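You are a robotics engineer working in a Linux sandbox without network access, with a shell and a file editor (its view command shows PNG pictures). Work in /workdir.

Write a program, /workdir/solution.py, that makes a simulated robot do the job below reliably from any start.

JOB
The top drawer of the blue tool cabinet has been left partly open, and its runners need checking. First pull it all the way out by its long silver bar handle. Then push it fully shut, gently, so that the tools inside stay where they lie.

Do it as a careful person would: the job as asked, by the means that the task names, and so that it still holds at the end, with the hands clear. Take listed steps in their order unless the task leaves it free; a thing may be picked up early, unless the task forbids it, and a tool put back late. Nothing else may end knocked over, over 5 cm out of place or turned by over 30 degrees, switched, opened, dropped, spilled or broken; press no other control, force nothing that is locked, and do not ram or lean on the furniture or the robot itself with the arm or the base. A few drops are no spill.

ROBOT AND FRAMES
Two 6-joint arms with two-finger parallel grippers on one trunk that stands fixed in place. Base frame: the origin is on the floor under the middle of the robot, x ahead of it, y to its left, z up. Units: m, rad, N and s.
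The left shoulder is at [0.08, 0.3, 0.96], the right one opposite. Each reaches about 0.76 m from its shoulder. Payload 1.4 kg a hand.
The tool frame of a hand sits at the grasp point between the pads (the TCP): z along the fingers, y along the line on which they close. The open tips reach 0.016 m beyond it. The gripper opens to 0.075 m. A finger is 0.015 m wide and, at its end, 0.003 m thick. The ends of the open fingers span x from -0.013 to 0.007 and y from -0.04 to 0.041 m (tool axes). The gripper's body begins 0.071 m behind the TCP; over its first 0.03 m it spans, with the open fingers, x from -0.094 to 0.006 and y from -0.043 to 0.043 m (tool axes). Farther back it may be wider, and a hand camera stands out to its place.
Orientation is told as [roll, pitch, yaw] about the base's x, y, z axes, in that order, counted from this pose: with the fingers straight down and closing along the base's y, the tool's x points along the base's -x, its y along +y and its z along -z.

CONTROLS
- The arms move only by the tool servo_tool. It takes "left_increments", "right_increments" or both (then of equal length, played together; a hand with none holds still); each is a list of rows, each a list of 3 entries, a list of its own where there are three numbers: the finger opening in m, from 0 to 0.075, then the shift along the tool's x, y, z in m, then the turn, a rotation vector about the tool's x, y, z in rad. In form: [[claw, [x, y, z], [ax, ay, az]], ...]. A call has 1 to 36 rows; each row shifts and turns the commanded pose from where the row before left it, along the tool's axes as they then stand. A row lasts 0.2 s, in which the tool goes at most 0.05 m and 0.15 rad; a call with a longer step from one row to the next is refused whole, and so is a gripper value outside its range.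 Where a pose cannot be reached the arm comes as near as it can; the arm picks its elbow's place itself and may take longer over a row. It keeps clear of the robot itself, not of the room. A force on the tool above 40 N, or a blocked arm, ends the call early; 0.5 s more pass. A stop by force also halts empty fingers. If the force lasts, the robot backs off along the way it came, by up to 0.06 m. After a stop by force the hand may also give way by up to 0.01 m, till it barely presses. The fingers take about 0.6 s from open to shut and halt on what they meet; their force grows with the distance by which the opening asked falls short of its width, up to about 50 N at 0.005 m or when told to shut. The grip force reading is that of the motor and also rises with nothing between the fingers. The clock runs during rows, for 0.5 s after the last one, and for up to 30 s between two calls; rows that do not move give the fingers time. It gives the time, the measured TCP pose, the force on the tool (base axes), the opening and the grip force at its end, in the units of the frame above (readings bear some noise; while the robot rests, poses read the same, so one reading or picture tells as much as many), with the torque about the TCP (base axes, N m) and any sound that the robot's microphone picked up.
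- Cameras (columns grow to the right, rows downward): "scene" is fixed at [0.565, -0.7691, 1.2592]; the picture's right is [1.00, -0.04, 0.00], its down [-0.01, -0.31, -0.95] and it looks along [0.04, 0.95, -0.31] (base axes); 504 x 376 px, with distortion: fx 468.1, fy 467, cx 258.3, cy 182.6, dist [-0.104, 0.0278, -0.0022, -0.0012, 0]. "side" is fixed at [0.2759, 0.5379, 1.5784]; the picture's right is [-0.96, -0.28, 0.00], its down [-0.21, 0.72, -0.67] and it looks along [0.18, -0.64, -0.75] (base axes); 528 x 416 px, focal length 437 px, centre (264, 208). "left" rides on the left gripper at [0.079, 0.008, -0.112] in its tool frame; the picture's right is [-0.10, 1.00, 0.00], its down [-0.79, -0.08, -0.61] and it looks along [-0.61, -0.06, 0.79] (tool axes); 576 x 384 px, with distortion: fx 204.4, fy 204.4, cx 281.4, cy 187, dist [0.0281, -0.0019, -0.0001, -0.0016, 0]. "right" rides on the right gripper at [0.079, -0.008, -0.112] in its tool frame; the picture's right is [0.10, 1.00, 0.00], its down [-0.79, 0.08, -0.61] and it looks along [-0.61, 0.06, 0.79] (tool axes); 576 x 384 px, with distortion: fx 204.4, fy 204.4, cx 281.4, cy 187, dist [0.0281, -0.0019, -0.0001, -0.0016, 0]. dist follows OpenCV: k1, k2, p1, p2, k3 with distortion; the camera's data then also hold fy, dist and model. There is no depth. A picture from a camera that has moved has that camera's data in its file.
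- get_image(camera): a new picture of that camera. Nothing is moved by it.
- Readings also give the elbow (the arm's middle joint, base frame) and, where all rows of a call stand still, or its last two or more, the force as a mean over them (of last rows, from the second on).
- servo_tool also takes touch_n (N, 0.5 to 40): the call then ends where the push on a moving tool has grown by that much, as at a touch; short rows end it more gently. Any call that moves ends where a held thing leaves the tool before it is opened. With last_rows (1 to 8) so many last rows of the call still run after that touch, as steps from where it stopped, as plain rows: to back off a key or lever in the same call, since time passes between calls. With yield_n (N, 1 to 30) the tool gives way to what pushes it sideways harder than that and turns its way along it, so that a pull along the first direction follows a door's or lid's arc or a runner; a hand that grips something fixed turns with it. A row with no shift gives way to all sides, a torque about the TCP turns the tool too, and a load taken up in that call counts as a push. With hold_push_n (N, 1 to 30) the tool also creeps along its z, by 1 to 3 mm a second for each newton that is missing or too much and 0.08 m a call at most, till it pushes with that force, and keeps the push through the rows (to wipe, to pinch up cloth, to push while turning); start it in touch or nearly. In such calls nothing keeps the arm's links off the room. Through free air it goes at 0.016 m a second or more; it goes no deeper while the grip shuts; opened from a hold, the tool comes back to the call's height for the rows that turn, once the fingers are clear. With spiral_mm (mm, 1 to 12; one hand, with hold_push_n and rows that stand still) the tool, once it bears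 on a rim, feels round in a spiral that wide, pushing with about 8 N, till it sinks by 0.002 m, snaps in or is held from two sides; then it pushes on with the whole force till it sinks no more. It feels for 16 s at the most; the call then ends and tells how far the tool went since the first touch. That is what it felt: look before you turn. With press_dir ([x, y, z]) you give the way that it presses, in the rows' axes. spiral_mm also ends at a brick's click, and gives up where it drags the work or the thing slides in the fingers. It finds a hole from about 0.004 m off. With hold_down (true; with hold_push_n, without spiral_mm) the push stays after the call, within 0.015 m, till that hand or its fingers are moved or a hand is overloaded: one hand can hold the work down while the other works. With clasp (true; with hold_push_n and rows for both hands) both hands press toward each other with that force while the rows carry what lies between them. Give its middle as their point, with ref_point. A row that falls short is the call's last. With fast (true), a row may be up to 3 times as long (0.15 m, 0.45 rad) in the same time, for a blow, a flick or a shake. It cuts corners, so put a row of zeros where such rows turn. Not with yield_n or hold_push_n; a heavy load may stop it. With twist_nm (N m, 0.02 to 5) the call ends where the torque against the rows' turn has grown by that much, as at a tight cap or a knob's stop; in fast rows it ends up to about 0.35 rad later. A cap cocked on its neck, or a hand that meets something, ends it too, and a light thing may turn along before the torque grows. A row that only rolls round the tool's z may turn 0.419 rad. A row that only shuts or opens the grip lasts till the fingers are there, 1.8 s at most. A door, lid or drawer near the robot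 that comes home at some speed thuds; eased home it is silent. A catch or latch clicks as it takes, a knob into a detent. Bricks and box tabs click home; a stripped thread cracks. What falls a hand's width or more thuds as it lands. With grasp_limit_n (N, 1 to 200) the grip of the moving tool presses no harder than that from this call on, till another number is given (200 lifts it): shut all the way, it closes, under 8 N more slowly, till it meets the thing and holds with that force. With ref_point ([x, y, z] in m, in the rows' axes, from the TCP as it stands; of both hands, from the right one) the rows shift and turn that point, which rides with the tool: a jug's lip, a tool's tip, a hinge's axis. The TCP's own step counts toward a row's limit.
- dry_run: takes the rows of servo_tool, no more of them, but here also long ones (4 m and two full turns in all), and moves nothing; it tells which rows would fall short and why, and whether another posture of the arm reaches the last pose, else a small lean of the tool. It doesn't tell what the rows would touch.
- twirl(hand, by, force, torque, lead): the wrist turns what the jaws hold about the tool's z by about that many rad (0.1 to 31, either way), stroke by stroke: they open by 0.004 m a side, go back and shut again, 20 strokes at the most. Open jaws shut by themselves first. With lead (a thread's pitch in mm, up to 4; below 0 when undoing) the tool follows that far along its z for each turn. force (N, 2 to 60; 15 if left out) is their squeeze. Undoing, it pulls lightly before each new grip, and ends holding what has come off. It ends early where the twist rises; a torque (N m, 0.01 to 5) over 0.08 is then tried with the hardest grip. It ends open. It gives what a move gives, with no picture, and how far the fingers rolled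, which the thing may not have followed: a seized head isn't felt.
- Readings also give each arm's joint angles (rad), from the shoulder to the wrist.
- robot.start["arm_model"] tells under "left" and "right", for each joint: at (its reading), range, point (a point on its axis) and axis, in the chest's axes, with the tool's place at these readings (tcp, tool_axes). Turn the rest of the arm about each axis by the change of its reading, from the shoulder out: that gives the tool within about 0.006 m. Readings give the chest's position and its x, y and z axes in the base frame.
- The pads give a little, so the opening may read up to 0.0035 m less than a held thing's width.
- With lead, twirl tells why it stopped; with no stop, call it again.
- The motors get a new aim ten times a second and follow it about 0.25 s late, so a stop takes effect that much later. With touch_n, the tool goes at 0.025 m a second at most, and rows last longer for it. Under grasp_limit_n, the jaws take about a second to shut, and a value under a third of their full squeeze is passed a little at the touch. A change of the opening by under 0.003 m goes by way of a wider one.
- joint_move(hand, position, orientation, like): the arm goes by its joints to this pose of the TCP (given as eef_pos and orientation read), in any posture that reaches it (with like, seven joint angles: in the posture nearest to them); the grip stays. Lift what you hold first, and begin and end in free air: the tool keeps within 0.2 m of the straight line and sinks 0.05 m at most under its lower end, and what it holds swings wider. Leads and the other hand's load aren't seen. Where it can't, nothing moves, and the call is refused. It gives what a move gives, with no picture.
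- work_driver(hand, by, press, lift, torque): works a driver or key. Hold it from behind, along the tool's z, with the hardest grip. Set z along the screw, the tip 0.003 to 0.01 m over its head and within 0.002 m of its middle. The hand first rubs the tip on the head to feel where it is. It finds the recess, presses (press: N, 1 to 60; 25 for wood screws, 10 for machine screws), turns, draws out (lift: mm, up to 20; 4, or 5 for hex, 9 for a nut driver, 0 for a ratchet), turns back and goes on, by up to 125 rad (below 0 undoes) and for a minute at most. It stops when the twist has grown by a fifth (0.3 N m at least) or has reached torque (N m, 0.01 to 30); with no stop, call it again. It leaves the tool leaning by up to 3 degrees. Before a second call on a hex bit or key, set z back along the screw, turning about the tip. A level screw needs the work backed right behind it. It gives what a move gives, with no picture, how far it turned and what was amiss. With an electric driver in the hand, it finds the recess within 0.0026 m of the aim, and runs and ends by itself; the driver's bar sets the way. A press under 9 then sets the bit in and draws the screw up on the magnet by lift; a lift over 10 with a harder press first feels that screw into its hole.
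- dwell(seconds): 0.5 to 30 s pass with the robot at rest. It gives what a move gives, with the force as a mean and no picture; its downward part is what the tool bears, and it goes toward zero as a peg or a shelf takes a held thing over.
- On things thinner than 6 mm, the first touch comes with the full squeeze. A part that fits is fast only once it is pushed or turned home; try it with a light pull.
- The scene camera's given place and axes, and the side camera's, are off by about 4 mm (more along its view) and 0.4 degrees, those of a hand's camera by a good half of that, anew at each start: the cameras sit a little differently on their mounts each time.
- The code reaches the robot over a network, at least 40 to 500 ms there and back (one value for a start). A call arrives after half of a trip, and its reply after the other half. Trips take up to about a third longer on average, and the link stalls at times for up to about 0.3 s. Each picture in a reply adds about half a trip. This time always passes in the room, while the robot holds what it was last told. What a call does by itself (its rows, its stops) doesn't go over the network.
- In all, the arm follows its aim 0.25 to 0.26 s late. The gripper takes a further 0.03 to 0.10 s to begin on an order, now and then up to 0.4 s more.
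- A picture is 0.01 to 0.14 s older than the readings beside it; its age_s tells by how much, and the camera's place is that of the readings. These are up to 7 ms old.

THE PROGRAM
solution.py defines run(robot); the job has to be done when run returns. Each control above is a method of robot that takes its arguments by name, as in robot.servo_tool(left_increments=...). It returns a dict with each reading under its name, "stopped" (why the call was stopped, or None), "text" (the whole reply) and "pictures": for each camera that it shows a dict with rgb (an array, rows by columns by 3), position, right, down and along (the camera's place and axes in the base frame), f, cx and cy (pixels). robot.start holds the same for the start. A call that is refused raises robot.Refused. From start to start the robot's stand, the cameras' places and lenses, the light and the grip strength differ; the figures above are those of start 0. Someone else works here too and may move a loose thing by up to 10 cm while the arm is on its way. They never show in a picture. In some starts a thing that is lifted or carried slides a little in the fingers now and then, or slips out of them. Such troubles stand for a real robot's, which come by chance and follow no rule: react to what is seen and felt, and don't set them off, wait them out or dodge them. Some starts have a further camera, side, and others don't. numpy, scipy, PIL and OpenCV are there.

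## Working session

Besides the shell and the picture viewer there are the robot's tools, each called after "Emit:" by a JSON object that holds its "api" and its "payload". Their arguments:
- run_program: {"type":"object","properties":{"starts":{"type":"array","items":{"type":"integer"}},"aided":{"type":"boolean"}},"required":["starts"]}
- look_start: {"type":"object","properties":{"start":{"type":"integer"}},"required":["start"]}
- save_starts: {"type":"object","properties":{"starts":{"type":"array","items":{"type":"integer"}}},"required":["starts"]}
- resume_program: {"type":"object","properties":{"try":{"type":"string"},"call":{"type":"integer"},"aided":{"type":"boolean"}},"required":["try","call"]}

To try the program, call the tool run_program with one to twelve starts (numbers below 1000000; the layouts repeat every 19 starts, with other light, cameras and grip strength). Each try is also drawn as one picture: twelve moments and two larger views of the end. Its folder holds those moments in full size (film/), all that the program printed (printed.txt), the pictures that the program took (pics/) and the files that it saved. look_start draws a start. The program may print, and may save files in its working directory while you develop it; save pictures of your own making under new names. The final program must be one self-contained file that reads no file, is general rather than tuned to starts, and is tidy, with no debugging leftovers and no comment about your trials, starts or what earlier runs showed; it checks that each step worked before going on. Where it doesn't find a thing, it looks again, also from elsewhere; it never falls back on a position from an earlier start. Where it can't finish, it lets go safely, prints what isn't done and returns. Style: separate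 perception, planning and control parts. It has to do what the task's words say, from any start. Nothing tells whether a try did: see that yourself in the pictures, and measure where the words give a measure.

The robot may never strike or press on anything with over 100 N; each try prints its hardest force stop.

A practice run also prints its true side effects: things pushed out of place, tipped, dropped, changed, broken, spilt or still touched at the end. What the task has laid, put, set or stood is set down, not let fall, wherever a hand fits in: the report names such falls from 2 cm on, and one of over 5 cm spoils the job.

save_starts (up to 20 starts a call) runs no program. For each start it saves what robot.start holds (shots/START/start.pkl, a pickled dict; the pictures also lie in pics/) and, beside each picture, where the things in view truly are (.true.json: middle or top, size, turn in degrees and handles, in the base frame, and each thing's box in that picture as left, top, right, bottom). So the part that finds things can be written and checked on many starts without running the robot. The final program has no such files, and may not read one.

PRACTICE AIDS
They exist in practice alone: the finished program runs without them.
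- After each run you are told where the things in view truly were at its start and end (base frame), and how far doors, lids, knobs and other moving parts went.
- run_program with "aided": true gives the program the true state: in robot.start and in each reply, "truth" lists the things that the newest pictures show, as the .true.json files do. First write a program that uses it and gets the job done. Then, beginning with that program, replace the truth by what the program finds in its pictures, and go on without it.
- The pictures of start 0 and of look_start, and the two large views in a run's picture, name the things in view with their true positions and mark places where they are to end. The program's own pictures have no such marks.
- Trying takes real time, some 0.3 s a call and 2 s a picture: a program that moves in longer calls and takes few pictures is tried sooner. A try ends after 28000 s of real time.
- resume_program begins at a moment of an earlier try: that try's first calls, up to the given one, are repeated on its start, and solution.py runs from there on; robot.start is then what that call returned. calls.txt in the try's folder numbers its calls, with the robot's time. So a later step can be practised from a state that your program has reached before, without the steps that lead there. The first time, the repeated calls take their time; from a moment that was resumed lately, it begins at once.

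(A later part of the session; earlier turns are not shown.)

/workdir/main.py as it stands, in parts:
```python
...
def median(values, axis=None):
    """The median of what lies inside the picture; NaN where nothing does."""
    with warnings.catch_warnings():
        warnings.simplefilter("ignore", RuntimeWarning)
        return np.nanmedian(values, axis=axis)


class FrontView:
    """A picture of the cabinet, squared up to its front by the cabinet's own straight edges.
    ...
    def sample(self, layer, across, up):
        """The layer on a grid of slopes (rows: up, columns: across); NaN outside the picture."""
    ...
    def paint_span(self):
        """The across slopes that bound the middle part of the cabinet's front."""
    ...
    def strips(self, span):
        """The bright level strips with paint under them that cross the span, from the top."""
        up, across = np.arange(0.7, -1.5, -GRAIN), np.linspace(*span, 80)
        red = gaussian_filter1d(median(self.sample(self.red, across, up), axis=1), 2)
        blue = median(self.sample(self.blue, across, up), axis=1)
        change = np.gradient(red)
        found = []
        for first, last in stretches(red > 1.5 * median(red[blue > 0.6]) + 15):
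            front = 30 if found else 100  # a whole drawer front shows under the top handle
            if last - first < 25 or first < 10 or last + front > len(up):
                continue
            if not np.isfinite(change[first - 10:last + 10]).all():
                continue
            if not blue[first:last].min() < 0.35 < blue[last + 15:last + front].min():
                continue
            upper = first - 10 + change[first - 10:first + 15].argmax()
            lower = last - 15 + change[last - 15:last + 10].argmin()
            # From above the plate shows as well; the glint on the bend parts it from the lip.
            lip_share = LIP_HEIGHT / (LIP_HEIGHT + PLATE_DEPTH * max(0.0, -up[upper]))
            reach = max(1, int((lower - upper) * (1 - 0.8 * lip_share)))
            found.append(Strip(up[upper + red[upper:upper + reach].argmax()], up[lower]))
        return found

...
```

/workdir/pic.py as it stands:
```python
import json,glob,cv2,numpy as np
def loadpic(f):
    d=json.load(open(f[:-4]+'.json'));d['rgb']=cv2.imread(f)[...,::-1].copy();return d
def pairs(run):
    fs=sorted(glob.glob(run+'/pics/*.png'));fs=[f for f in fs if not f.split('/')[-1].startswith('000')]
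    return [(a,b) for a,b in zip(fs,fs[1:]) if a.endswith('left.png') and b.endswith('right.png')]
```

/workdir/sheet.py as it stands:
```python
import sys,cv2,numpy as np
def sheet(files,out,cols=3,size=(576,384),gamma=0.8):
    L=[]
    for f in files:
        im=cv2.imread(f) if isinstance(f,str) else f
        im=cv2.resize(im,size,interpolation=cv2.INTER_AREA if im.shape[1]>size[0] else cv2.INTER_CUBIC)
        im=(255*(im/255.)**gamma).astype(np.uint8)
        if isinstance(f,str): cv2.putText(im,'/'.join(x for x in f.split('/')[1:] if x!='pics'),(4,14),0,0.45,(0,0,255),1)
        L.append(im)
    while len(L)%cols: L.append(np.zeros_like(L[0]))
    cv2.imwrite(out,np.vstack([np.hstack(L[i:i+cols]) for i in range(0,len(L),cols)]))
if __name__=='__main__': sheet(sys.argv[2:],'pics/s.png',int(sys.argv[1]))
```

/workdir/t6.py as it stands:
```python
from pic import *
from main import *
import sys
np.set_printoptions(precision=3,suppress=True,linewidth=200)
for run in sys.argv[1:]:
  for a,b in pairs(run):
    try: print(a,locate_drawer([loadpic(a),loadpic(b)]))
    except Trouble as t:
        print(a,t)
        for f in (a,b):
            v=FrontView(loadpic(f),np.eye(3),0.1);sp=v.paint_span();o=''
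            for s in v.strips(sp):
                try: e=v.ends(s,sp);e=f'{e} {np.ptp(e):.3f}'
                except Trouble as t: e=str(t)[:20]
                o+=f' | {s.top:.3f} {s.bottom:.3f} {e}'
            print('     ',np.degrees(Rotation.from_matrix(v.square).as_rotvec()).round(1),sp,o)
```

```bash
cd /workdir && cat > v6.py <<'E'
from pic import *
from main import *
from sheet import sheet
L=[]
for f in ('runs/007_start4/pics/010_right.png','runs/007_start4/pics/013_right.png'):
    import os
    if not os.path.exists(f): f=[b for a,b in pairs('runs/007_start4') if a.split('/')[-1][:3]=='012'][0]
    v=FrontView(loadpic(f),np.eye(3),0.1);sp=v.paint_span()
    up=np.arange(0.3,-0.9,-0.001);ac=np.linspace(*sp,80)
    red=median(v.sample(v.red,ac,up),1);blue=median(v.sample(v.blue,ac,up),1)
    im=np.full((384,576,3),255,np.uint8);x=np.linspace(0,575,len(up))
    for y,c in ((red,(0,0,255)),(blue*100+50,(255,0,0))): cv2.polylines(im,[np.c_[x,350-np.nan_to_num(y)].astype(np.int32)],False,c,1)
    for y in (0,50,85,150): cv2.line(im,(0,350-y),(639,350-y),(180,180,180))
    L+=[cv2.imread(f),im]
sheet(L,'pics/s.png',2,(576,384),1)
E
python3 v6.py; cat > summ.py <<'E'
import re,glob,sys,numpy as np
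for d in sorted(glob.glob(sys.argv[1])):
    T=open(d+'/out.txt').read().split('\n')
    rows=[]
    for l in T:
        m=re.search(r"^\s*([\d.]+) (\S+) (\w) n=\d+ d=\S+ (\[.*?\]) F (\[.*?\]) w (\S+) q \[(.*?)\] (\[.*?\]) (.*)",l)
        if m: rows.append((m[2],eval(m[4]),eval(m[5]),float(m[6]),[float(x) for x in m[7].split()],eval(m[8]),m[9]))
    dr=[r for r in rows if '_drive' in r[0]]
    pull=[r for r in dr if '_pull' in r[0]];push=[r for r in dr if '_push' in r[0] or '_seat' in r[0]]
    grip=[r for r in rows if '_take/set_f' in r[0]]
    op=re.findall(r'opening=np.float64\((.*?)\)',' '.join(T))
    print(d[9:],'open',[round(float(x),4) for x in op],'looks',sum('measure_lip' in l for l in T),'dry',sum('dry' in l for l in T),'trouble',sum('TROUBLE' in l for l in T),
      'y',round(grip[0][1][1],2),'nudge',grip[0][5],'w',min(r[3] for r in dr),max(r[3] for r in dr),'Fpull',max(r[2][0] for r in pull),'Fcreep',min(r[2][0] for r in push if '_seat' not in r[0]),'Fseat',[r[2][0] for r in push if '_seat' in r[0]],
      'Fz',max(abs(r[2][2]) for r in dr),'j4',max(abs(r[4][1]) for r in dr),'j6',max(abs(r[4][2]) for r in dr),'elb',min(r[4][0] for r in dr),'stops',sum('stopped' in r[6] for r in rows),'click',[r[5] for r in rows if 'click' in r[6]],set(re.findall(r'heard: (\w+)|(out of reach)',' '.join(r[6] for r in rows)))-{('click','')})
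E
python3 summ.py 'runs/008_*'
```

```text
start20 open [0.0697, 0.0002] looks 4 dry 1 trouble 0 y -0.04 nudge [0.0787] w 0.0267 0.0285 Fpull 27.2 Fcreep -19.2 Fseat [-25.9] Fz 5.7 j4 1.14 j6 1.92 elb 0.7 stops 1 click [[0.0001]] set()
start21 open [0.0652, 0.0004] looks 4 dry 1 trouble 0 y -0.04 nudge [0.08] w 0.0263 0.0271 Fpull 26.7 Fcreep -13.8 Fseat [-15.0] Fz 3.9 j4 1.22 j6 1.9 elb 1.27 stops 1 click [[0.0009]] set()
start22 open [0.0637, 0.0004] looks 4 dry 1 trouble 0 y -0.04 nudge [0.0789] w 0.0271 0.0276 Fpull 28.0 Fcreep -16.2 Fseat [-9.3, -17.1] Fz 6.9 j4 1.16 j6 2.02 elb 1.29 stops 1 click [[0.0009]] set()
start23 open [0.07, 0.0] looks 4 dry 3 trouble 0 y -0.1 nudge [0.0797] w 0.0256 0.0271 Fpull 28.0 Fcreep -19.5 Fseat [-12.9, -31.4] Fz 8.0 j4 1.41 j6 1.75 elb 0.83 stops 1 click [[0.0009]] set()
start24 open [0.068, 0.0] looks 4 dry 1 trouble 0 y -0.04 nudge [0.0795] w 0.0269 0.0277 Fpull 27.4 Fcreep -14.3 Fseat [-13.5, -17.3] Fz 8.7 j4 1.21 j6 1.91 elb 1.22 stops 1 click [[0.0005]] set()
start25 open [0.0687, 0.0] looks 4 dry 1 trouble 0 y -0.04 nudge [0.08] w 0.0251 0.0256 Fpull 25.5 Fcreep -15.5 Fseat [-11.2, -16.6] Fz 3.0 j4 1.26 j6 1.91 elb 1.16 stops 1 click [[0.001]] set()
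start26 open [0.0693, 0.001] looks 4 dry 2 trouble 0 y -0.07 nudge [0.08] w 0.0266 0.028 Fpull 26.3 Fcreep -15.5 Fseat [-24.9] Fz 6.3 j4 1.31 j6 1.76 elb 0.86 stops 1 click [[0.0006]] set()
start27 open [0.0678, -0.0002] looks 4 dry 1 trouble 0 y -0.04 nudge [0.0799] w 0.025 0.0264 Fpull 25.5 Fcreep -17.4 Fseat [-14.9] Fz 4.3 j4 1.32 j6 1.82 elb 1.08 stops 1 click [[0.0005]] set()
start28 open [0.0669, 0.0002] looks 4 dry 1 trouble 0 y -0.04 nudge [0.0793] w 0.0265 0.0277 Fpull 28.0 Fcreep -15.6 Fseat [-12.1, -11.4, -20.3] Fz 7.7 j4 1.18 j6 2.01 elb 1.27 stops 1 click [[0.0009]] set()
start29 open [0.0701, -0.0003] looks 4 dry 1 trouble 0 y -0.04 nudge [0.0799] w 0.026 0.0269 Fpull 26.9 Fcreep -19.7 Fseat [-16.4] Fz 5.2 j4 1.22 j6 1.77 elb 0.74 stops 2 click [[0.0005]] set()
start30 open [0.0654, -0.0004] looks 8 dry 1 trouble 0 y -0.04 nudge [0.08] w 0.0253 0.0258 Fpull 28.0 Fcreep -15.8 Fseat [-12.7, -24.0] Fz 3.6 j4 1.14 j6 1.98 elb 1.31 stops 1 click [[0.0003]] set()
start31 open [0.0657, -0.001] looks 4 dry 1 trouble 0 y -0.04 nudge [0.0796] w 0.0257 0.0263 Fpull 25.0 Fcreep -14.9 Fseat [-19.5] Fz 4.3 j4 1.23 j6 1.93 elb 1.19 stops 1 click [[0.0002]] set()
```

View /workdir/pics/s.png

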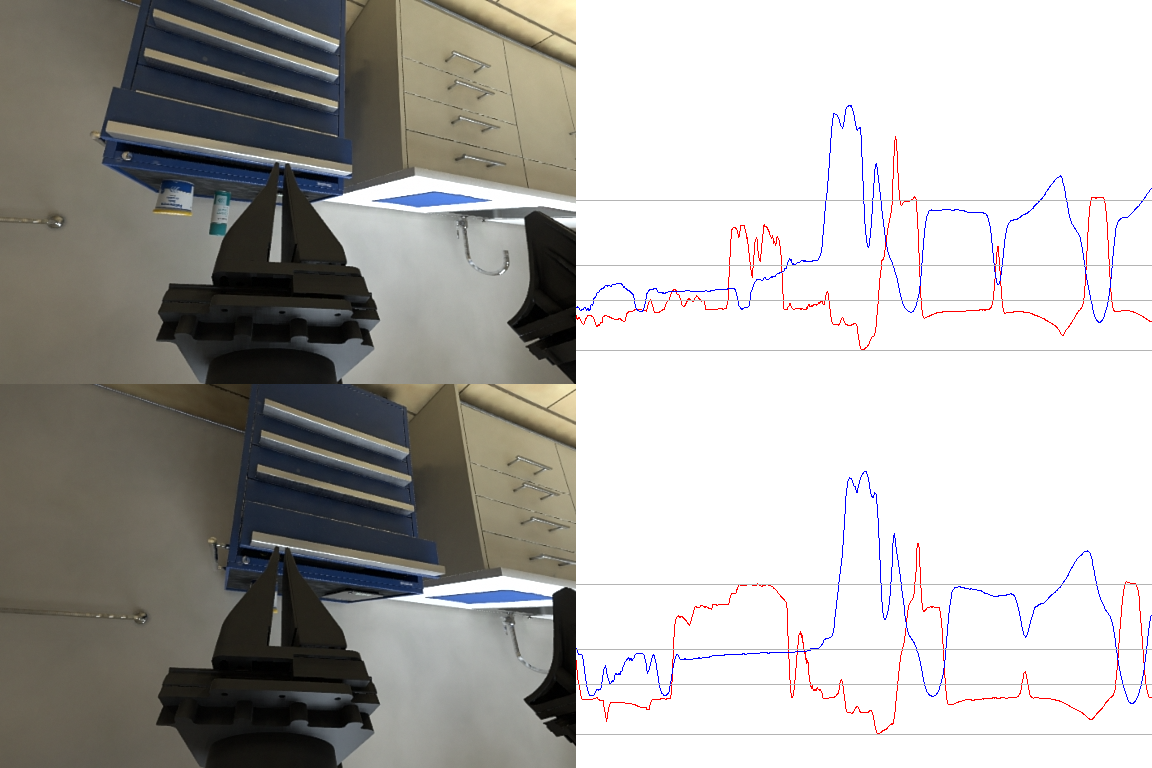

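```bash
cd /workdir && python3 - <<'E'
s=open('main.py').read()
def rep(a,b):
    global s
    assert s.count(a)==1,a
    s=s.replace(a,b)
rep('''            if not blue[first:last].min() < 0.35 < blue[last + 15:last + front].min():
                continue
''','''            if not blue[first:last].min() < 0.35 < blue[last + 15:last + front].min():
                continue
            if not (blue[max(first - 100, 0):first] > 0.7).any():
                continue
''')
rep('"""The bright level strips with paint under them that cross the span, from the top."""','"""The bright level strips between paint that cross the span, from the top down."""')
open('main.py','w').write(s)
E
python3 t6.py runs/007_start4 runs/008_start2[0-3]| cut -c1-200; grep -v '_drive' runs/008_start30/out.txt | cut -c1-170 | head -24; python3 - <<'E'
import re,glob,numpy as np
for d in sorted(glob.glob('/workdir/runs/008_*')):
    last=None;o=[]
    for l in open(d+'/out.txt'):
        m=re.search(r"^\s*([\d.]+) (\S+) (\w) n=\d+ d=(\S+) (\[.*?\]) F (\[.*?\])",l)
        if not m: continue
        p=eval(m[5])[0]
        if m[4]=='0.0012' and '_seat' not in m[2] and (p-last)/0.0012<0.5: o.append(eval(m[6])[0])
        last=p
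    print(d[-7:],o)
E
```

```text
runs/007_start4/pics/002_left.png Drawer(handle=array([ 0.705, -0.054,  0.913]), inward=array([ 1.   , -0.017,  0.   ]), length=np.float64(0.5783251324706711), opening=np.float64(0.06910947480970131))
runs/007_start4/pics/005_left.png Drawer(handle=array([ 0.713, -0.056,  0.909]), inward=array([ 1.   , -0.018,  0.   ]), length=np.float64(0.5888573628516727), opening=np.float64(0.07244357755376132))
runs/007_start4/pics/009_left.png Drawer(handle=array([ 0.701, -0.054,  0.914]), inward=array([ 1.   , -0.015,  0.   ]), length=np.float64(0.5760611306022803), opening=np.float64(0.07073509089520655))
runs/007_start4/pics/012_left.png Drawer(handle=array([ 0.709, -0.053,  0.912]), inward=array([ 1.   , -0.015,  0.   ]), length=np.float64(0.5823070883048821), opening=np.float64(0.06978628143017612))
runs/007_start4/pics/016_left.png Drawer(handle=array([ 0.703, -0.048,  0.912]), inward=array([ 1.  , -0.01,  0.  ]), length=np.float64(0.5728163764452175), opening=np.float64(0.06392321291650102))
runs/007_start4/pics/140_left.png Drawer(handle=array([ 0.769, -0.054,  0.916]), inward=array([ 1.   , -0.012,  0.   ]), length=np.float64(0.582738495773763), opening=np.float64(0.01086621865912654))
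runs/007_start4/pics/170_left.png Drawer(handle=array([ 0.782, -0.053,  0.916]), inward=array([ 1.   , -0.014,  0.   ]), length=np.float64(0.5846494536361172), opening=np.float64(0.0002216172878840932
runs/008_start20/pics/002_left.png Drawer(handle=array([ 0.699, -0.063,  0.91 ]), inward=array([ 0.999, -0.052,  0.   ]), length=np.float64(0.5769652254203567), opening=np.float64(0.0696536182995969))
runs/008_start20/pics/096_left.png Drawer(handle=array([ 0.771, -0.055,  0.919]), inward=array([ 1.   , -0.027,  0.   ]), length=np.float64(0.5739011943743185), opening=np.float64(0.000235425300799680
runs/008_start21/pics/002_left.png Drawer(handle=array([ 0.645, -0.047,  0.913]), inward=array([1.   , 0.004, 0.   ]), length=np.float64(0.5708829233058077), opening=np.float64(0.0652417848393588))
runs/008_start21/pics/093_left.png Drawer(handle=array([ 0.715, -0.048,  0.919]), inward=array([1.   , 0.002, 0.   ]), length=np.float64(0.5734400450517368), opening=np.float64(0.0003903855348878737))
runs/008_start22/pics/002_left.png Drawer(handle=array([ 0.639, -0.097,  0.916]), inward=array([ 1.   , -0.011,  0.   ]), length=np.float64(0.5652733469739645), opening=np.float64(0.06365054866489334)
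runs/008_start22/pics/095_left.png Drawer(handle=array([ 0.715, -0.103,  0.92 ]), inward=array([ 1.   , -0.012,  0.   ]), length=np.float64(0.5770845456993614), opening=np.float64(0.000392536068360251
runs/008_start23/pics/002_left.png Drawer(handle=array([ 0.703, -0.049,  0.912]), inward=array([ 1.   , -0.012,  0.   ]), length=np.float64(0.5782855570621445), opening=np.float64(0.06999452944828301)
runs/008_start23/pics/092_left.png Drawer(handle=array([ 0.78 , -0.05 ,  0.914]), inward=array([ 1.   , -0.013,  0.   ]), length=np.float64(0.584447633296102), opening=np.float64(0.0))
   2.4 <module>/survey r n=8 d=0.2368 [0.3693, -0.1495, 1.0639] F [3.6, 1.0, 1.3] w 0.0044 q [1.6  1.03 0.28] [0.08] []
    locate_drawer Drawer(handle=array([ 0.645 , -0.0644,  0.9147]), inward=array([ 0.9994, -0.0341,  0.    ]), length=np.float64(0.5724464944932647), opening=np.float64(0
   6.4 <module>/face_handle l n=11 d=0.3060 [0.3261, 0.4504, 1.1002] F [1.2, 0.2, 1.3] w 0.0039 q [ 1.71  1.06 -0.73] [0.08] []
  10.4 <module>/face_handle r n=16 d=0.2094 [0.4983, -0.0356, 0.9236] F [-3.3, -3.4, 3.7] w 0.0751 q [ 2.32 -1.14  1.69] [0.08] []
    measure_lip [0.1365 0.0022]
   dry ['every row is in reach']
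    choose_grip (array([ 0.6347, -0.04  ,  0.9258]), array([[ 0.0341,  0.1391,  0.9897],       [ 0.9994, -0.0048, -0.0338],       [ 0.    ,  0.9903, -0.1392]]))
  13.4 pull_out/_persist/_take/halt_at r n=7 d=0.0600 [0.557, -0.0368, 0.9317] F [-3.9, -2.5, 2.0] w 0.0751 q [ 2.11 -1.05  1.68] [0.08] []
    measure_lip [ 0.0742 -0.0033]
  15.5 pull_out/_persist/_take/halt_at r n=4 d=0.0344 [0.591, -0.038, 0.9271] F [-2.8, -1.5, -0.9] w 0.0751 q [ 1.97 -0.96  1.66] [0.08] []
    measure_lip [0.0415 0.0065]
  17.0 pull_out/_persist/_take/halt_at r n=1 d=0.0067 [0.5923, -0.0384, 0.9253] F [-2.6, -0.6, -0.2] w 0.0751 q [ 1.96 -0.94  1.66] [0.08] []
    measure_lip [0.039  0.0088]
  18.4 pull_out/_persist/_take/halt_at r n=1 d=0.0088 [0.5926, -0.038, 0.9275] F [1.1, 0.3, -1.1] w 0.0751 q [ 1.96 -0.93  1.66] [0.08] []
    measure_lip [0.0393 0.0076]
  20.0 pull_out/_persist/_take/halt_at r n=1 d=0.0076 [0.5934, -0.0385, 0.9368] F [5.8, 2.5, -4.5] w 0.0751 q [ 1.96 -0.93  1.66] [0.08] []
    measure_lip [ 0.0378 -0.0024]
  22.3 pull_out/_persist/_take/halt_at r n=5 d=0.0429 [0.6329, -0.0402, 0.9499] F [-6.3, -1.9, 1.4] w 0.0751 q [ 1.78 -0.85  1.66] [0.08] []
    measure_lip [-0.0067 -0.0192]
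  24.1 pull_out/_persist/_take/halt_at r n=2 d=0.0193 [0.6328, -0.0392, 0.9293] F [-5.4, -4.6, 2.3] w 0.0751 q [ 1.78 -0.84  1.65] [0.08] []
    measure_lip [-0.0001 -0.0017]
  26.8 pull_out/_persist/_take/set_fingers r n=5 d=0.0000 [0.633, -0.0399, 0.9275] F [-3.3, -1.1, 1.1] w 0.0258 q [ 1.78 -0.84  1.65] [0.08] []
 123.8 _run_code/<module>/let_go/set_fingers r n=5 d=0.0000 [0.7139, -0.0351, 0.932] F [-9.2, -4.9, 2.4] w 0.075 q [ 1.29 -0.57  1.64] [-0.0] []
 127.7 <module>/let_go r n=16 d=0.1550 [0.563, -0.0339, 0.92] F [5.3, 3.1, -2.1] w 0.075 q [ 2.06 -0.94  1.68] [-0.0] []
start20 [-11.6, -13.3, -10.7]
start21 [-10.7, -9.5, -9.5]
start22 [-10.6, -9.0]
start23 []
start24 [-10.1, -12.5]
start25 [-6.6]
start26 [-10.4, -8.5]
start27 [-11.3, -12.1]
start28 [-15.6, -8.5]
start29 [-4.7, -10.7, -8.0, -15.6, -12.5, -12.2, -14.0]
start30 [-7.1, -8.5]
start31 [-10.3, -6.8, -8.8]
```

```bash
cd /workdir && wc main.py && cat main.py
```

```text
  590  3162 26574 main.py
"""Pull the tool cabinet's top drawer right out by its bar handle, then ease it shut.

Perception finds the handle in the hands' cameras, planning picks a grip that the arm can
carry through the whole stroke, and control closes in by sight and feels for both end stops.
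"""
import warnings
from dataclasses import dataclass
from functools import partial

import cv2
import numpy as np
from scipy.ndimage import gaussian_filter1d
from scipy.optimize import least_squares
from scipy.spatial.transform import Rotation

UP = np.array([0.0, 0.0, 1.0])
SIDE = {"left": 1, "right": -1}

# The handle is an angle section: a level plate with a lip hanging from its front edge (m).
LIP_HEIGHT = 0.023
PLATE_DEPTH = 0.035


class Trouble(Exception):
    """A step did not work; the message tells what was seen or felt."""


def turn(rotvec):
    return Rotation.from_rotvec(rotvec).as_matrix()


# ------------------------------------------------------------------------------ perception

GRAIN = 0.001  # spacing of the slopes at which a squared-up picture is sampled


@dataclass
class Drawer:
    """The top drawer in the base frame."""
    handle: np.ndarray  # middle of the handle's lip
    inward: np.ndarray  # unit vector along the runners, toward shut
    length: float       # of the handle
    opening: float      # how far it stands out from the other drawers

    @property
    def heading(self):
        return np.arctan2(self.inward[1], self.inward[0])

    @property
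    def left(self):
        return np.array([-np.sin(self.heading), np.cos(self.heading), 0.0])


@dataclass
class Strip:
    """A handle in a squared-up picture: the upward slopes of the rays to its lip's edges."""
    top: float
    bottom: float


def stretches(flags):
    """The first and past-the-last index of each stretch where flags is true."""
    return np.flatnonzero(np.diff(np.r_[0, flags.astype(int), 0])).reshape(-1, 2)


def median(values, axis=None):
    """The median of what lies inside the picture; NaN where nothing does."""
    with warnings.catch_warnings():
        warnings.simplefilter("ignore", RuntimeWarning)
        return np.nanmedian(values, axis=axis)


class FrontView:
    """A picture of the cabinet, squared up to its front by the cabinet's own straight edges.

    A hand is truly turned some degrees from where it is read. `square` takes the base axes,
    as that hand reads them, to the cabinet's (inward, left, up). A ray is then told by its
    slopes: `across` is left over inward, `up` is up over inward.
    """

    def __init__(self, picture, guess, spread):
        self.position = np.array(picture["position"], float)
        self.axes = np.array([picture["right"], picture["down"], picture["along"]], float).T
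        self.lens = np.array([[picture["f"], 0, picture["cx"]],
                              [0, picture.get("fy", picture["f"]), picture["cy"]], [0, 0, 1]])
        dist = np.array(picture.get("dist", np.zeros(5)), float)
        rgb = cv2.undistort(picture["rgb"], self.lens, dist).astype(np.float32)
        self.inside = cv2.undistort(np.ones(rgb.shape[:2], np.float32), self.lens, dist) > 0.99

        # In red, metal is bright and paint is dark; blue is 0 on plain things, 1 on the paint.
        self.red = rgb[..., 0]
        smooth = cv2.GaussianBlur(rgb, (0, 0), 0.6) + 8
        hue = np.log(smooth[..., 2] / smooth[..., 0])
        plain, paint = np.percentile(hue[self.inside], [40, 95])
        self.blue = (hue - plain) / max(paint - plain, 0.2)
        self.square = self._fit_square(guess, spread)

    def _edge_planes(self):
        """Normals of the planes through the camera and each edge on the paint, and lengths."""
        detector = cv2.createLineSegmentDetector()
        layers = (255 * (self.red / 255) ** 0.6, np.clip(60 + 110 * self.blue, 0, 255))
        found = [detector.detect(layer.astype(np.uint8))[0] for layer in layers]
        ends = np.concatenate([np.empty((0, 2, 2))]
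                              + [lines.reshape(-1, 2, 2) for lines in found if lines is not None])
        length = np.linalg.norm(ends[:, 0] - ends[:, 1], axis=1)

        paint = cv2.GaussianBlur(self.blue, (0, 0), 1.5) > 0.5
        near = cv2.dilate(paint.astype(np.uint8), np.ones((9, 9), np.uint8))
        near &= cv2.erode(self.inside.astype(np.uint8), np.ones((7, 7), np.uint8))
        share = np.linspace(0.1, 0.9, 9)[None, :, None]
        spots = ends[:, :1] * (1 - share) + ends[:, 1:] * share
        spots = np.clip(spots, 0, np.array(near.shape[::-1]) - 1).astype(int)
        keep = (length > 15) & (near[spots[..., 1], spots[..., 0]].mean(axis=1) > 0.7)
        if keep.sum() < 4:
            raise Trouble("no blue cabinet is in view")

        pixels = np.dstack([ends[keep], np.ones((keep.sum(), 2))])
        rays = pixels @ (self.axes @ np.linalg.inv(self.lens)).T
        normals = np.cross(rays[:, 0], rays[:, 1])
        return normals / np.linalg.norm(normals, axis=1, keepdims=True), length[keep]

    def _fit_square(self, guess, spread):
        """The rotation near guess under which most edges run level or plumb."""
        normals, length = self._edge_planes()
        normals = normals @ guess.T

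        def misfit(rotvec):
            return np.abs(turn(rotvec)[..., 1:, :] @ normals.T).min(axis=-2)

        tilts, yaws = np.linspace(-2, 2, 13) * spread, np.linspace(-4, 4, 25) * spread
        grid = np.stack(np.meshgrid(tilts, tilts, yaws), -1).reshape(-1, 3)
        rough = grid[(np.exp(-0.5 * (misfit(grid) / 0.03) ** 2) @ length).argmax()]
        weight = np.minimum(length, 120) / 0.3
        fit = least_squares(lambda x: np.r_[weight * misfit(x), x / spread], rough,
                            loss="cauchy", f_scale=1.5)
        return turn(fit.x) @ guess

    def sample(self, layer, across, up):
        """The layer on a grid of slopes (rows: up, columns: across); NaN outside the picture."""
        a, b = np.meshgrid(across, up)
        pixel = np.dstack([np.ones_like(a), a, b]) @ (self.square @ self.axes @ self.lens.T)
        spot = (pixel[..., :2] / np.maximum(pixel[..., 2:], 1e-3)).astype(np.float32)
        layer = np.where(self.inside, layer, np.nan).astype(np.float32)
        return cv2.remap(layer, spot[..., 0], spot[..., 1], cv2.INTER_LINEAR,
                         borderValue=float("nan"))

    def paint_span(self):
        """The across slopes that bound the middle part of the cabinet's front."""
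        across = np.arange(-2, 2, 0.004)
        count = (self.sample(self.blue, across, np.arange(0, -1.5, -0.01)) > 0.45).sum(axis=0)
        if not count.any():
            raise Trouble("no blue cabinet is in view")
        first, last = max(stretches(count > 0.3 * count.max()), key=np.ptp)
        return across[first] + (across[last - 1] - across[first]) * np.array([0.1, 0.9])

    def strips(self, span):
        """The bright level strips between paint that cross the span, from the top down."""
        up, across = np.arange(0.7, -1.5, -GRAIN), np.linspace(*span, 80)
        red = gaussian_filter1d(median(self.sample(self.red, across, up), axis=1), 2)
        blue = median(self.sample(self.blue, across, up), axis=1)
        change = np.gradient(red)
        found = []
        for first, last in stretches(red > 1.5 * median(red[blue > 0.6]) + 15):
            front = 30 if found else 100  # a whole drawer front shows under the top handle
            if last - first < 25 or first < 10 or last + front > len(up):
                continue
            if not np.isfinite(change[first - 10:last + 10]).all():
                continue
            if not blue[first:last].min() < 0.35 < blue[last + 15:last + front].min():
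                continue
            if not (blue[max(first - 100, 0):first] > 0.7).any():
                continue
            upper = first - 10 + change[first - 10:first + 15].argmax()
            lower = last - 15 + change[last - 15:last + 10].argmin()
            # From above the plate shows as well; the glint on the bend parts it from the lip.
            lip_share = LIP_HEIGHT / (LIP_HEIGHT + PLATE_DEPTH * max(0.0, -up[upper]))
            reach = max(1, int((lower - upper) * (1 - 0.8 * lip_share)))
            found.append(Strip(up[upper + red[upper:upper + reach].argmax()], up[lower]))
        return found

    def ends(self, strip, span):
        """The across slopes of a strip's right and left end."""
        across = np.arange(span[0] - 0.7, span[1] + 0.7, GRAIN)
        on_lip = strip.bottom + np.linspace(0.012, 0.022, 4)
        under_lip = strip.bottom - np.linspace(0.02, 0.04, 4)
        lip = self.sample(self.red, across, on_lip).mean(axis=0)
        shade = self.sample(self.red, across, under_lip).mean(axis=0)
        paint = self.sample(self.blue, across, under_lip).mean(axis=0)
        middle = (across > span[0]) & (across < span[1])
        metal = lip > (median(lip[middle]) + median(shade[middle])) / 2
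        parts = [(first, last) for first, last
                 in stretches(metal & (paint > 0.4 * median(paint[middle])))
                 if last - first > 60 and middle[first:last].any()]
        if not parts:
            raise Trouble("a handle's ends do not show")
        first, last = parts[0][0], parts[-1][1]
        if not np.isfinite((lip + paint)[max(first - 10, 0):last + 10]).all():
            raise Trouble("a handle runs out of the picture")
        return across[[first, last - 1]]


def locate_drawer(pictures):
    """Find the top drawer in two pictures taken side by side, from above and in front.

    All handles are equally long, so each camera knows its place in handle lengths from a
    shut drawer's handle; the step between the cameras gives that length and the heading.
    """
    cameras, places, ranges, slopes = [], [], [], []
    for picture in pictures:
        view = FrontView(picture, np.eye(3), 0.1)
        span = view.paint_span()
        strips = view.strips(span)
        if len(strips) < 2:
            raise Trouble("fewer than two handles show on the cabinet")
        top, lower = (view.ends(strip, span) for strip in strips[:2])
        cameras.append(view.position)
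        places.append(-complex(1, lower.mean()) / np.ptp(lower))
        ranges.append(1 / np.ptp(top))
        slopes.append(strips[0].bottom)

    cameras, places, ranges = np.array(cameras), np.array(places), np.array(ranges)
    ground = cameras[:, 0] + 1j * cameras[:, 1]
    frame = (ground[0] - ground[1]) / (places[0] - places[1])
    length, heading = abs(frame), np.angle(frame)
    openings = length * (-places.real - ranges)
    heights = cameras[:, 2] + length * ranges * slopes + LIP_HEIGHT / 2
    if not (0.3 < length < 1.0 and abs(heading) < 0.5 and openings.min() > -0.02
            and np.ptp(openings) < 0.025 and np.ptp(heights) < 0.07):
        raise Trouble("the two cameras disagree about the top drawer")

    inward = np.array([np.cos(heading), np.sin(heading), 0.0])
    shut = (ground - frame * places).mean()
    handle = np.array([shut.real, shut.imag, heights.mean()]) - openings.mean() * inward
    return Drawer(handle, inward, length, openings.mean())


def measure_lip(view, hand, tcp):
    """How far the lip's middle lies ahead of and above the TCP of a hand that faces it."""
    strips = view.strips(sorted([0.0, 0.5 * SIDE[hand]]))
    if strips:
        top, bottom = strips[0].top, strips[0].bottom
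        distance = LIP_HEIGHT / (top - bottom)
        camera = view.square @ (view.position - tcp)
        gap, rise = camera[0] + distance, camera[2] + distance * (top + bottom) / 2
        if -0.03 < gap < 0.35 and abs(rise) < 0.07:
            return gap, rise
    raise Trouble("the handle does not show ahead of the fingers")


# -------------------------------------------------------------------------------- planning

FINGERS_DOWN = np.diag([-1.0, 1.0, -1.0])
USUAL_TRAVEL = 0.38  # of such runners; it guides the choice of grip, the stop itself is felt


def raised_pose(hand, x, y, z, tilt):
    """A hand held high, tipped forward by tilt (degrees) and turned a little to the middle."""
    tipped = Rotation.from_euler("xyz", [0, -tilt, -10 * SIDE[hand]], degrees=True)
    return np.array([x, y, z]), tipped.as_matrix() @ FINGERS_DOWN


def viewpoints(middle):
    """Pairs of hand poses from which to look for the cabinet, the likeliest first."""
    for x, shift, tilt in ((0.37, 0.0, 35), (0.35, -0.08, 33), (0.35, 0.08, 33), (0.32, 0.0, 30),
                           (0.35, -0.2, 33), (0.35, 0.2, 33), (0.40, 0.0, 37)):
        yield {hand: raised_pose(hand, x, middle + shift + 0.15 * side, 1.07, tilt)
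               for hand, side in SIDE.items()}


def parking_pose(hand):
    """Above and beside the drawer's path."""
    return raised_pose(hand, 0.33, 0.45 * SIDE[hand], 1.10, 50)


def choose_hand(drawer):
    return "left" if drawer.handle[1] > 0 else "right"


def grips(drawer, hand):
    """TCP poses on the lip, the best first: fingers nearly level, closing up and down.

    The camera lies toward the robot's middle. The arm makes so long a level stroke only
    near that middle, and only with the fingers dipping a little.
    """
    room = drawer.length / 2 - 0.1
    for dip in np.radians([8, 11, 14]):
        along = np.cos(dip) * np.cross(drawer.left, UP) - np.sin(dip) * UP
        sideways = -SIDE[hand] * drawer.left
        rotation = np.c_[sideways, np.cross(along, sideways), along]
        for aside in (0.04, 0.07, 0.10, 0.01, 0.13):
            offset = np.clip(aside * SIDE[hand] - drawer.handle[1], -room, room)
            yield drawer.handle + offset * drawer.left, rotation


def choose_grip(drawer, hand, openings, in_reach):
    """The grip that takes the drawer to all these openings with the most reach to spare."""
    shifts = [drawer.opening - opening for opening in openings]
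    for spare in (0.035, 0.025, 0.015, 0.005, -0.02):
        stations = [0.0] + [shift + spare * np.sign(shift) for shift in shifts]
        for point, rotation in grips(drawer, hand):
            if in_reach([(point + station * drawer.inward, rotation) for station in stations]):
                return point, rotation
    raise Trouble("no grip on the handle keeps the stroke in reach")


# --------------------------------------------------------------------------------- control

ROW_TIME = 0.2
MOST_ROWS = 36
OPEN, NARROW, SHUT = 0.075, 0.004, 0.0  # finger openings (m)
TRANSIT, APPROACH, GLIDE, CREEP = 0.15, 0.05, 0.02, 0.0075  # speeds (m/s)

FIRST_GAP, LAST_GAP = 0.15, 0.04  # from the TCP to the lip, at the first and last halt (m)
GRIP_DEPTH = 0.005                # of the TCP behind the lip (m)
HELD_WIDTH = (0.015, 0.04)        # finger openings that mean the handle is held (m)
LEG = 0.06                        # longest glide between two checks of the hold (m)
COARSE, FINE = 0.003, 0.0012      # steps in feeling for the outer and the stiff inner stop (m)
CREEP_ZONE = 0.02                 # last part of the way home, made in fine steps (m)
TOUCH = 12.0                      # rise in force that ends a glide (N)
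FIRM, SEATED = 22.0, 14.0         # force that shows a stop, before and after the click (N)
FLUSH = 0.004                     # a drawer seen to stand out less than this is shut (m)
RETRY_LIFTS = (0.0, -0.02, 0.04, -0.02)  # changes of height between attempts at the handle (m)
PUSHES = 3


def row_count(start, goal, step):
    angle = Rotation.from_matrix(start[1].T @ goal[1]).magnitude()
    return int(np.ceil(max(1, np.linalg.norm(goal[0] - start[0]) / step - 1e-6, angle / 0.12)))


def straight_rows(start, goal, claw, count):
    """Servo rows that go evenly from one pose to another."""
    shift = start[1].T @ (goal[0] - start[0]) / count
    spin = Rotation.from_matrix(start[1].T @ goal[1]).as_rotvec() / count
    return [[claw, (turn(-i * spin) @ shift).tolist(), spin.tolist()] for i in range(count)]


class Body:
    """The robot with its newest readings."""

    def __init__(self, robot):
        self.robot = robot
        self.reading = robot.start

    def pose(self, hand):
        turned = Rotation.from_euler("xyz", self.reading[f"{hand}_orientation"]).as_matrix()
        return np.array(self.reading[f"{hand}_eef_pos"], float), turned @ FINGERS_DOWN

    def picture(self, hand):
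        return self.robot.get_image(camera=hand)["pictures"][hand]

    def servo(self, goals, claw, speed, **limits):
        """Take each hand straight to its goal pose; tells why it was stopped, if it was."""
        count = max(row_count(self.pose(hand), goal, speed * ROW_TIME)
                    for hand, goal in goals.items())
        rows = {f"{hand}_increments": straight_rows(self.pose(hand), goal, claw, count)
                for hand, goal in goals.items()}
        for first in range(0, count, MOST_ROWS):
            part = {name: each[first:first + MOST_ROWS] for name, each in rows.items()}
            self.reading = self.robot.servo_tool(**part, **limits)
            if self.reading["stopped"]:
                break
        return self.reading["stopped"]

    def move(self, goals, claw, speed):
        """A move through free air, where nothing should stop it."""
        if self.servo(goals, claw, speed):
            raise Trouble(f"a free move was stopped: {self.reading['stopped']}")

    def set_fingers(self, hand, claw):
        still = [claw, [0.0] * 3, [0.0] * 3]
        self.reading = self.robot.servo_tool(**{f"{hand}_increments": [still] * 5})

    def in_reach(self, hand, poses):
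        rows = []
        for start, goal in zip([self.pose(hand)] + poses, poses):
            rows += straight_rows(start, goal, OPEN, row_count(start, goal, 0.06))
        reply = self.robot.dry_run(**{f"{hand}_increments": rows[:MOST_ROWS]})
        return "every row is in reach" in reply["text"]

    def survey(self, middle=0.0):
        """Raise both hands and find the top drawer, from another place if need be."""
        for goals in viewpoints(middle):
            self.move(goals, NARROW, TRANSIT)
            try:
                return locate_drawer([self.picture(hand) for hand in SIDE])
            except Trouble as trouble:
                reason = trouble
        raise Trouble(f"the top drawer was not found ({reason})")


class Grasp:
    """One hand at the handle. It keeps `drawer` up to date with what it sees and feels."""

    def __init__(self, body, drawer):
        self.body, self.drawer = body, drawer
        self.hand = choose_hand(drawer)
        self.square = None    # the squaring rotation of this hand's newest picture
        self.around = False   # whether the fingers are above and below the handle
        self.taken_at = None  # where the TCP was when they shut on it

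    @property
    def tcp(self):
        return self.body.pose(self.hand)[0]

    def _shift(self, by, claw, speed, **limits):
        position, rotation = self.body.pose(self.hand)
        return self.body.servo({self.hand: (position + by, rotation)}, claw, speed, **limits)

    def face_handle(self):
        """Park the other hand, then point this one at the handle from a safe distance."""
        idle = next(hand for hand in SIDE if hand != self.hand)
        self.body.move({idle: parking_pose(idle)}, NARROW, TRANSIT)
        point, rotation = next(grips(self.drawer, self.hand))
        self.body.move({self.hand: (point - FIRST_GAP * self.drawer.inward, rotation)},
                       OPEN, TRANSIT)

    def _look(self, spread):
        """Sight the lip, which puts right the hand's error; gives its gap and rise."""
        drawer, first = self.drawer, self.square is None
        guess = turn(-drawer.heading * UP) if first else self.square
        view = FrontView(self.body.picture(self.hand), guess, spread)
        gap, rise = measure_lip(view, self.hand, self.tcp)
        self.square = view.square
        deeper = (self.tcp - drawer.handle) @ drawer.inward + gap
        drawer.handle = drawer.handle + deeper * drawer.inward
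        drawer.handle[2] = self.tcp[2] + rise
        if not first:
            drawer.opening -= deeper
        return gap, rise

    def _take(self, openings):
        """Close in by sight and grip the handle where the arm can reach these openings."""
        drawer, body, hand = self.drawer, self.body, self.hand
        gap, rise = self._look(0.1)
        point, rotation = choose_grip(drawer, hand, openings, partial(body.in_reach, hand))
        place = (point - drawer.handle) @ drawer.left

        def halt_at(distance):
            goal = drawer.handle + place * drawer.left - distance * drawer.inward
            body.move({hand: (goal, rotation)}, OPEN, APPROACH)
            return self._look(0.02)

        for _ in range(8):
            gap, rise = halt_at(max(LAST_GAP, gap - 0.06))
            if gap < LAST_GAP + 0.01 and abs(rise) < 0.006:
                break
        else:
            raise Trouble("the fingers would not line up with the handle")

        self.around = True
        for _ in range(4):
            gap, rise = halt_at(-GRIP_DEPTH)
            if abs(gap + GRIP_DEPTH) < 0.005 and abs(rise) < 0.008:
                break
        else:
            raise Trouble("the handle would not come to lie between the pads")

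        body.set_fingers(hand, SHUT)
        self._check_hold()
        self.taken_at = self.tcp

    def _check_hold(self):
        width = self.body.reading[f"{self.hand}_grip_width"]
        if not HELD_WIDTH[0] < width < HELD_WIDTH[1]:
            raise Trouble(f"the fingers are {width:.3f} m apart, so not on the handle")

    def _drive(self, distance, speed, **limits):
        """Move the held drawer inward; gives the share of that way made, and any stop."""
        drawer, before = self.drawer, self.tcp
        stopped = self._shift(distance * drawer.inward, SHUT, speed, **limits)
        made = (self.tcp - before) @ drawer.inward
        drawer.handle = drawer.handle + self.tcp - before
        drawer.opening -= made
        self._check_hold()
        track = self.tcp - self.taken_at
        if np.linalg.norm(track) > 0.05:  # the runners lead the soft arm and so show their way
            drawer.inward = track / np.linalg.norm(track) * np.sign(track @ drawer.inward)
        return made / distance, bool(stopped)

    def _resistance(self, step):
        force = self.body.reading[f"{self.hand}_contact_force"]
        return -np.sign(step) * np.dot(force, self.drawer.inward)

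    def _seat(self):
        """The catch clicks just short of home: make the rest of the way, lightly."""
        for _ in range(3):
            _, stopped = self._drive(FINE, CREEP)
            if stopped or self._resistance(FINE) > SEATED:
                return

    def _feel(self, step):
        """Press on in small steps: True at an end stop, False once the drawer slides on.

        Joint friction shows in the force, so a stop counts only when it is felt twice.
        """
        progress, firm, jolts = 0.0, 0, 0
        for _ in range(25):
            share, stopped = self._drive(step, CREEP)
            if step > 0 and "click" in self.body.reading["text"]:
                self._seat()
                return True
            firm = firm + 1 if self._resistance(step) > FIRM and share < 0.5 else 0
            jolts += stopped
            if firm + jolts >= 2:
                return True
            progress += share * abs(step)
            if progress > 0.008:
                return False
        raise Trouble("the hand gets no farther, yet feels no stop")

    def _glide(self, opening):
        """Slide the drawer evenly toward that opening, till it is there or resists."""
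        while abs(self.drawer.opening - opening) > 0.005:
            leg = np.clip(self.drawer.opening - opening, -LEG, LEG)
            share, stopped = self._drive(leg, GLIDE, touch_n=TOUCH)
            if stopped or share < 0.5:
                return

    def _pull(self):
        for _ in range(30):
            if self._feel(-COARSE):
                if self.drawer.opening < USUAL_TRAVEL / 2:
                    raise Trouble(f"the drawer sticks {self.drawer.opening:.2f} m out")
                return
            self._glide(2 * USUAL_TRAVEL)
        raise Trouble("no outer stop was felt")

    def _push(self):
        for _ in range(30):
            far = self.drawer.opening > CREEP_ZONE + 0.015
            if self._feel(COARSE if far else FINE):
                return
            if far:
                self._glide(CREEP_ZONE)
        raise Trouble("no inner stop was felt")

    def _persist(self, action, openings):
        """Do the action on the held handle; after a failure, step back and grip afresh."""
        for attempt, lift in enumerate(RETRY_LIFTS):
            try:
                if attempt:
                    self.let_go(LAST_GAP)
                    self._shift(lift * UP - 0.01 * self.drawer.inward, OPEN, APPROACH)
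                if self.taken_at is None:
                    self._take(openings[:1] if attempt else openings)
                return action()
            except Trouble as trouble:
                reason = trouble
                print(f"Setback: {trouble}.")
        raise reason

    def pull_out(self):
        self._persist(self._pull, [USUAL_TRAVEL, 0.0])

    def push_shut(self):
        self._persist(self._push, [0.0])

    def let_go(self, gap):
        """Open the fingers and draw them straight back off the handle."""
        if self.around:
            self.body.set_fingers(self.hand, OPEN)
            self._shift(-(gap + GRIP_DEPTH) * self.drawer.inward, OPEN, APPROACH)
            self.around, self.taken_at = False, None


def run(robot):
    body, grasp = Body(robot), None
    undone = "pulling the drawer right out and shutting it"
    try:
        grasp = Grasp(body, body.survey())
        grasp.face_handle()
        grasp.pull_out()
        print(f"The drawer is out at its stop, about {grasp.drawer.opening:.2f} m.")

        undone = "shutting the drawer and seeing it shut"
        for push in range(PUSHES):
            if push:
                grasp.face_handle()
            grasp.push_shut()
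            grasp.let_go(FIRST_GAP)
            grasp = Grasp(body, body.survey(grasp.drawer.handle[1]))
            if grasp.drawer.opening < FLUSH:
                print("The drawer is shut, flush with the others, and the hands are clear.")
                return
        raise Trouble(f"it still stands out by {grasp.drawer.opening:.3f} m")
    except (Trouble, robot.Refused) as trouble:
        if grasp:
            grasp.let_go(2 * LAST_GAP)
        print(f"Not done: {undone}, as {trouble}.")
```

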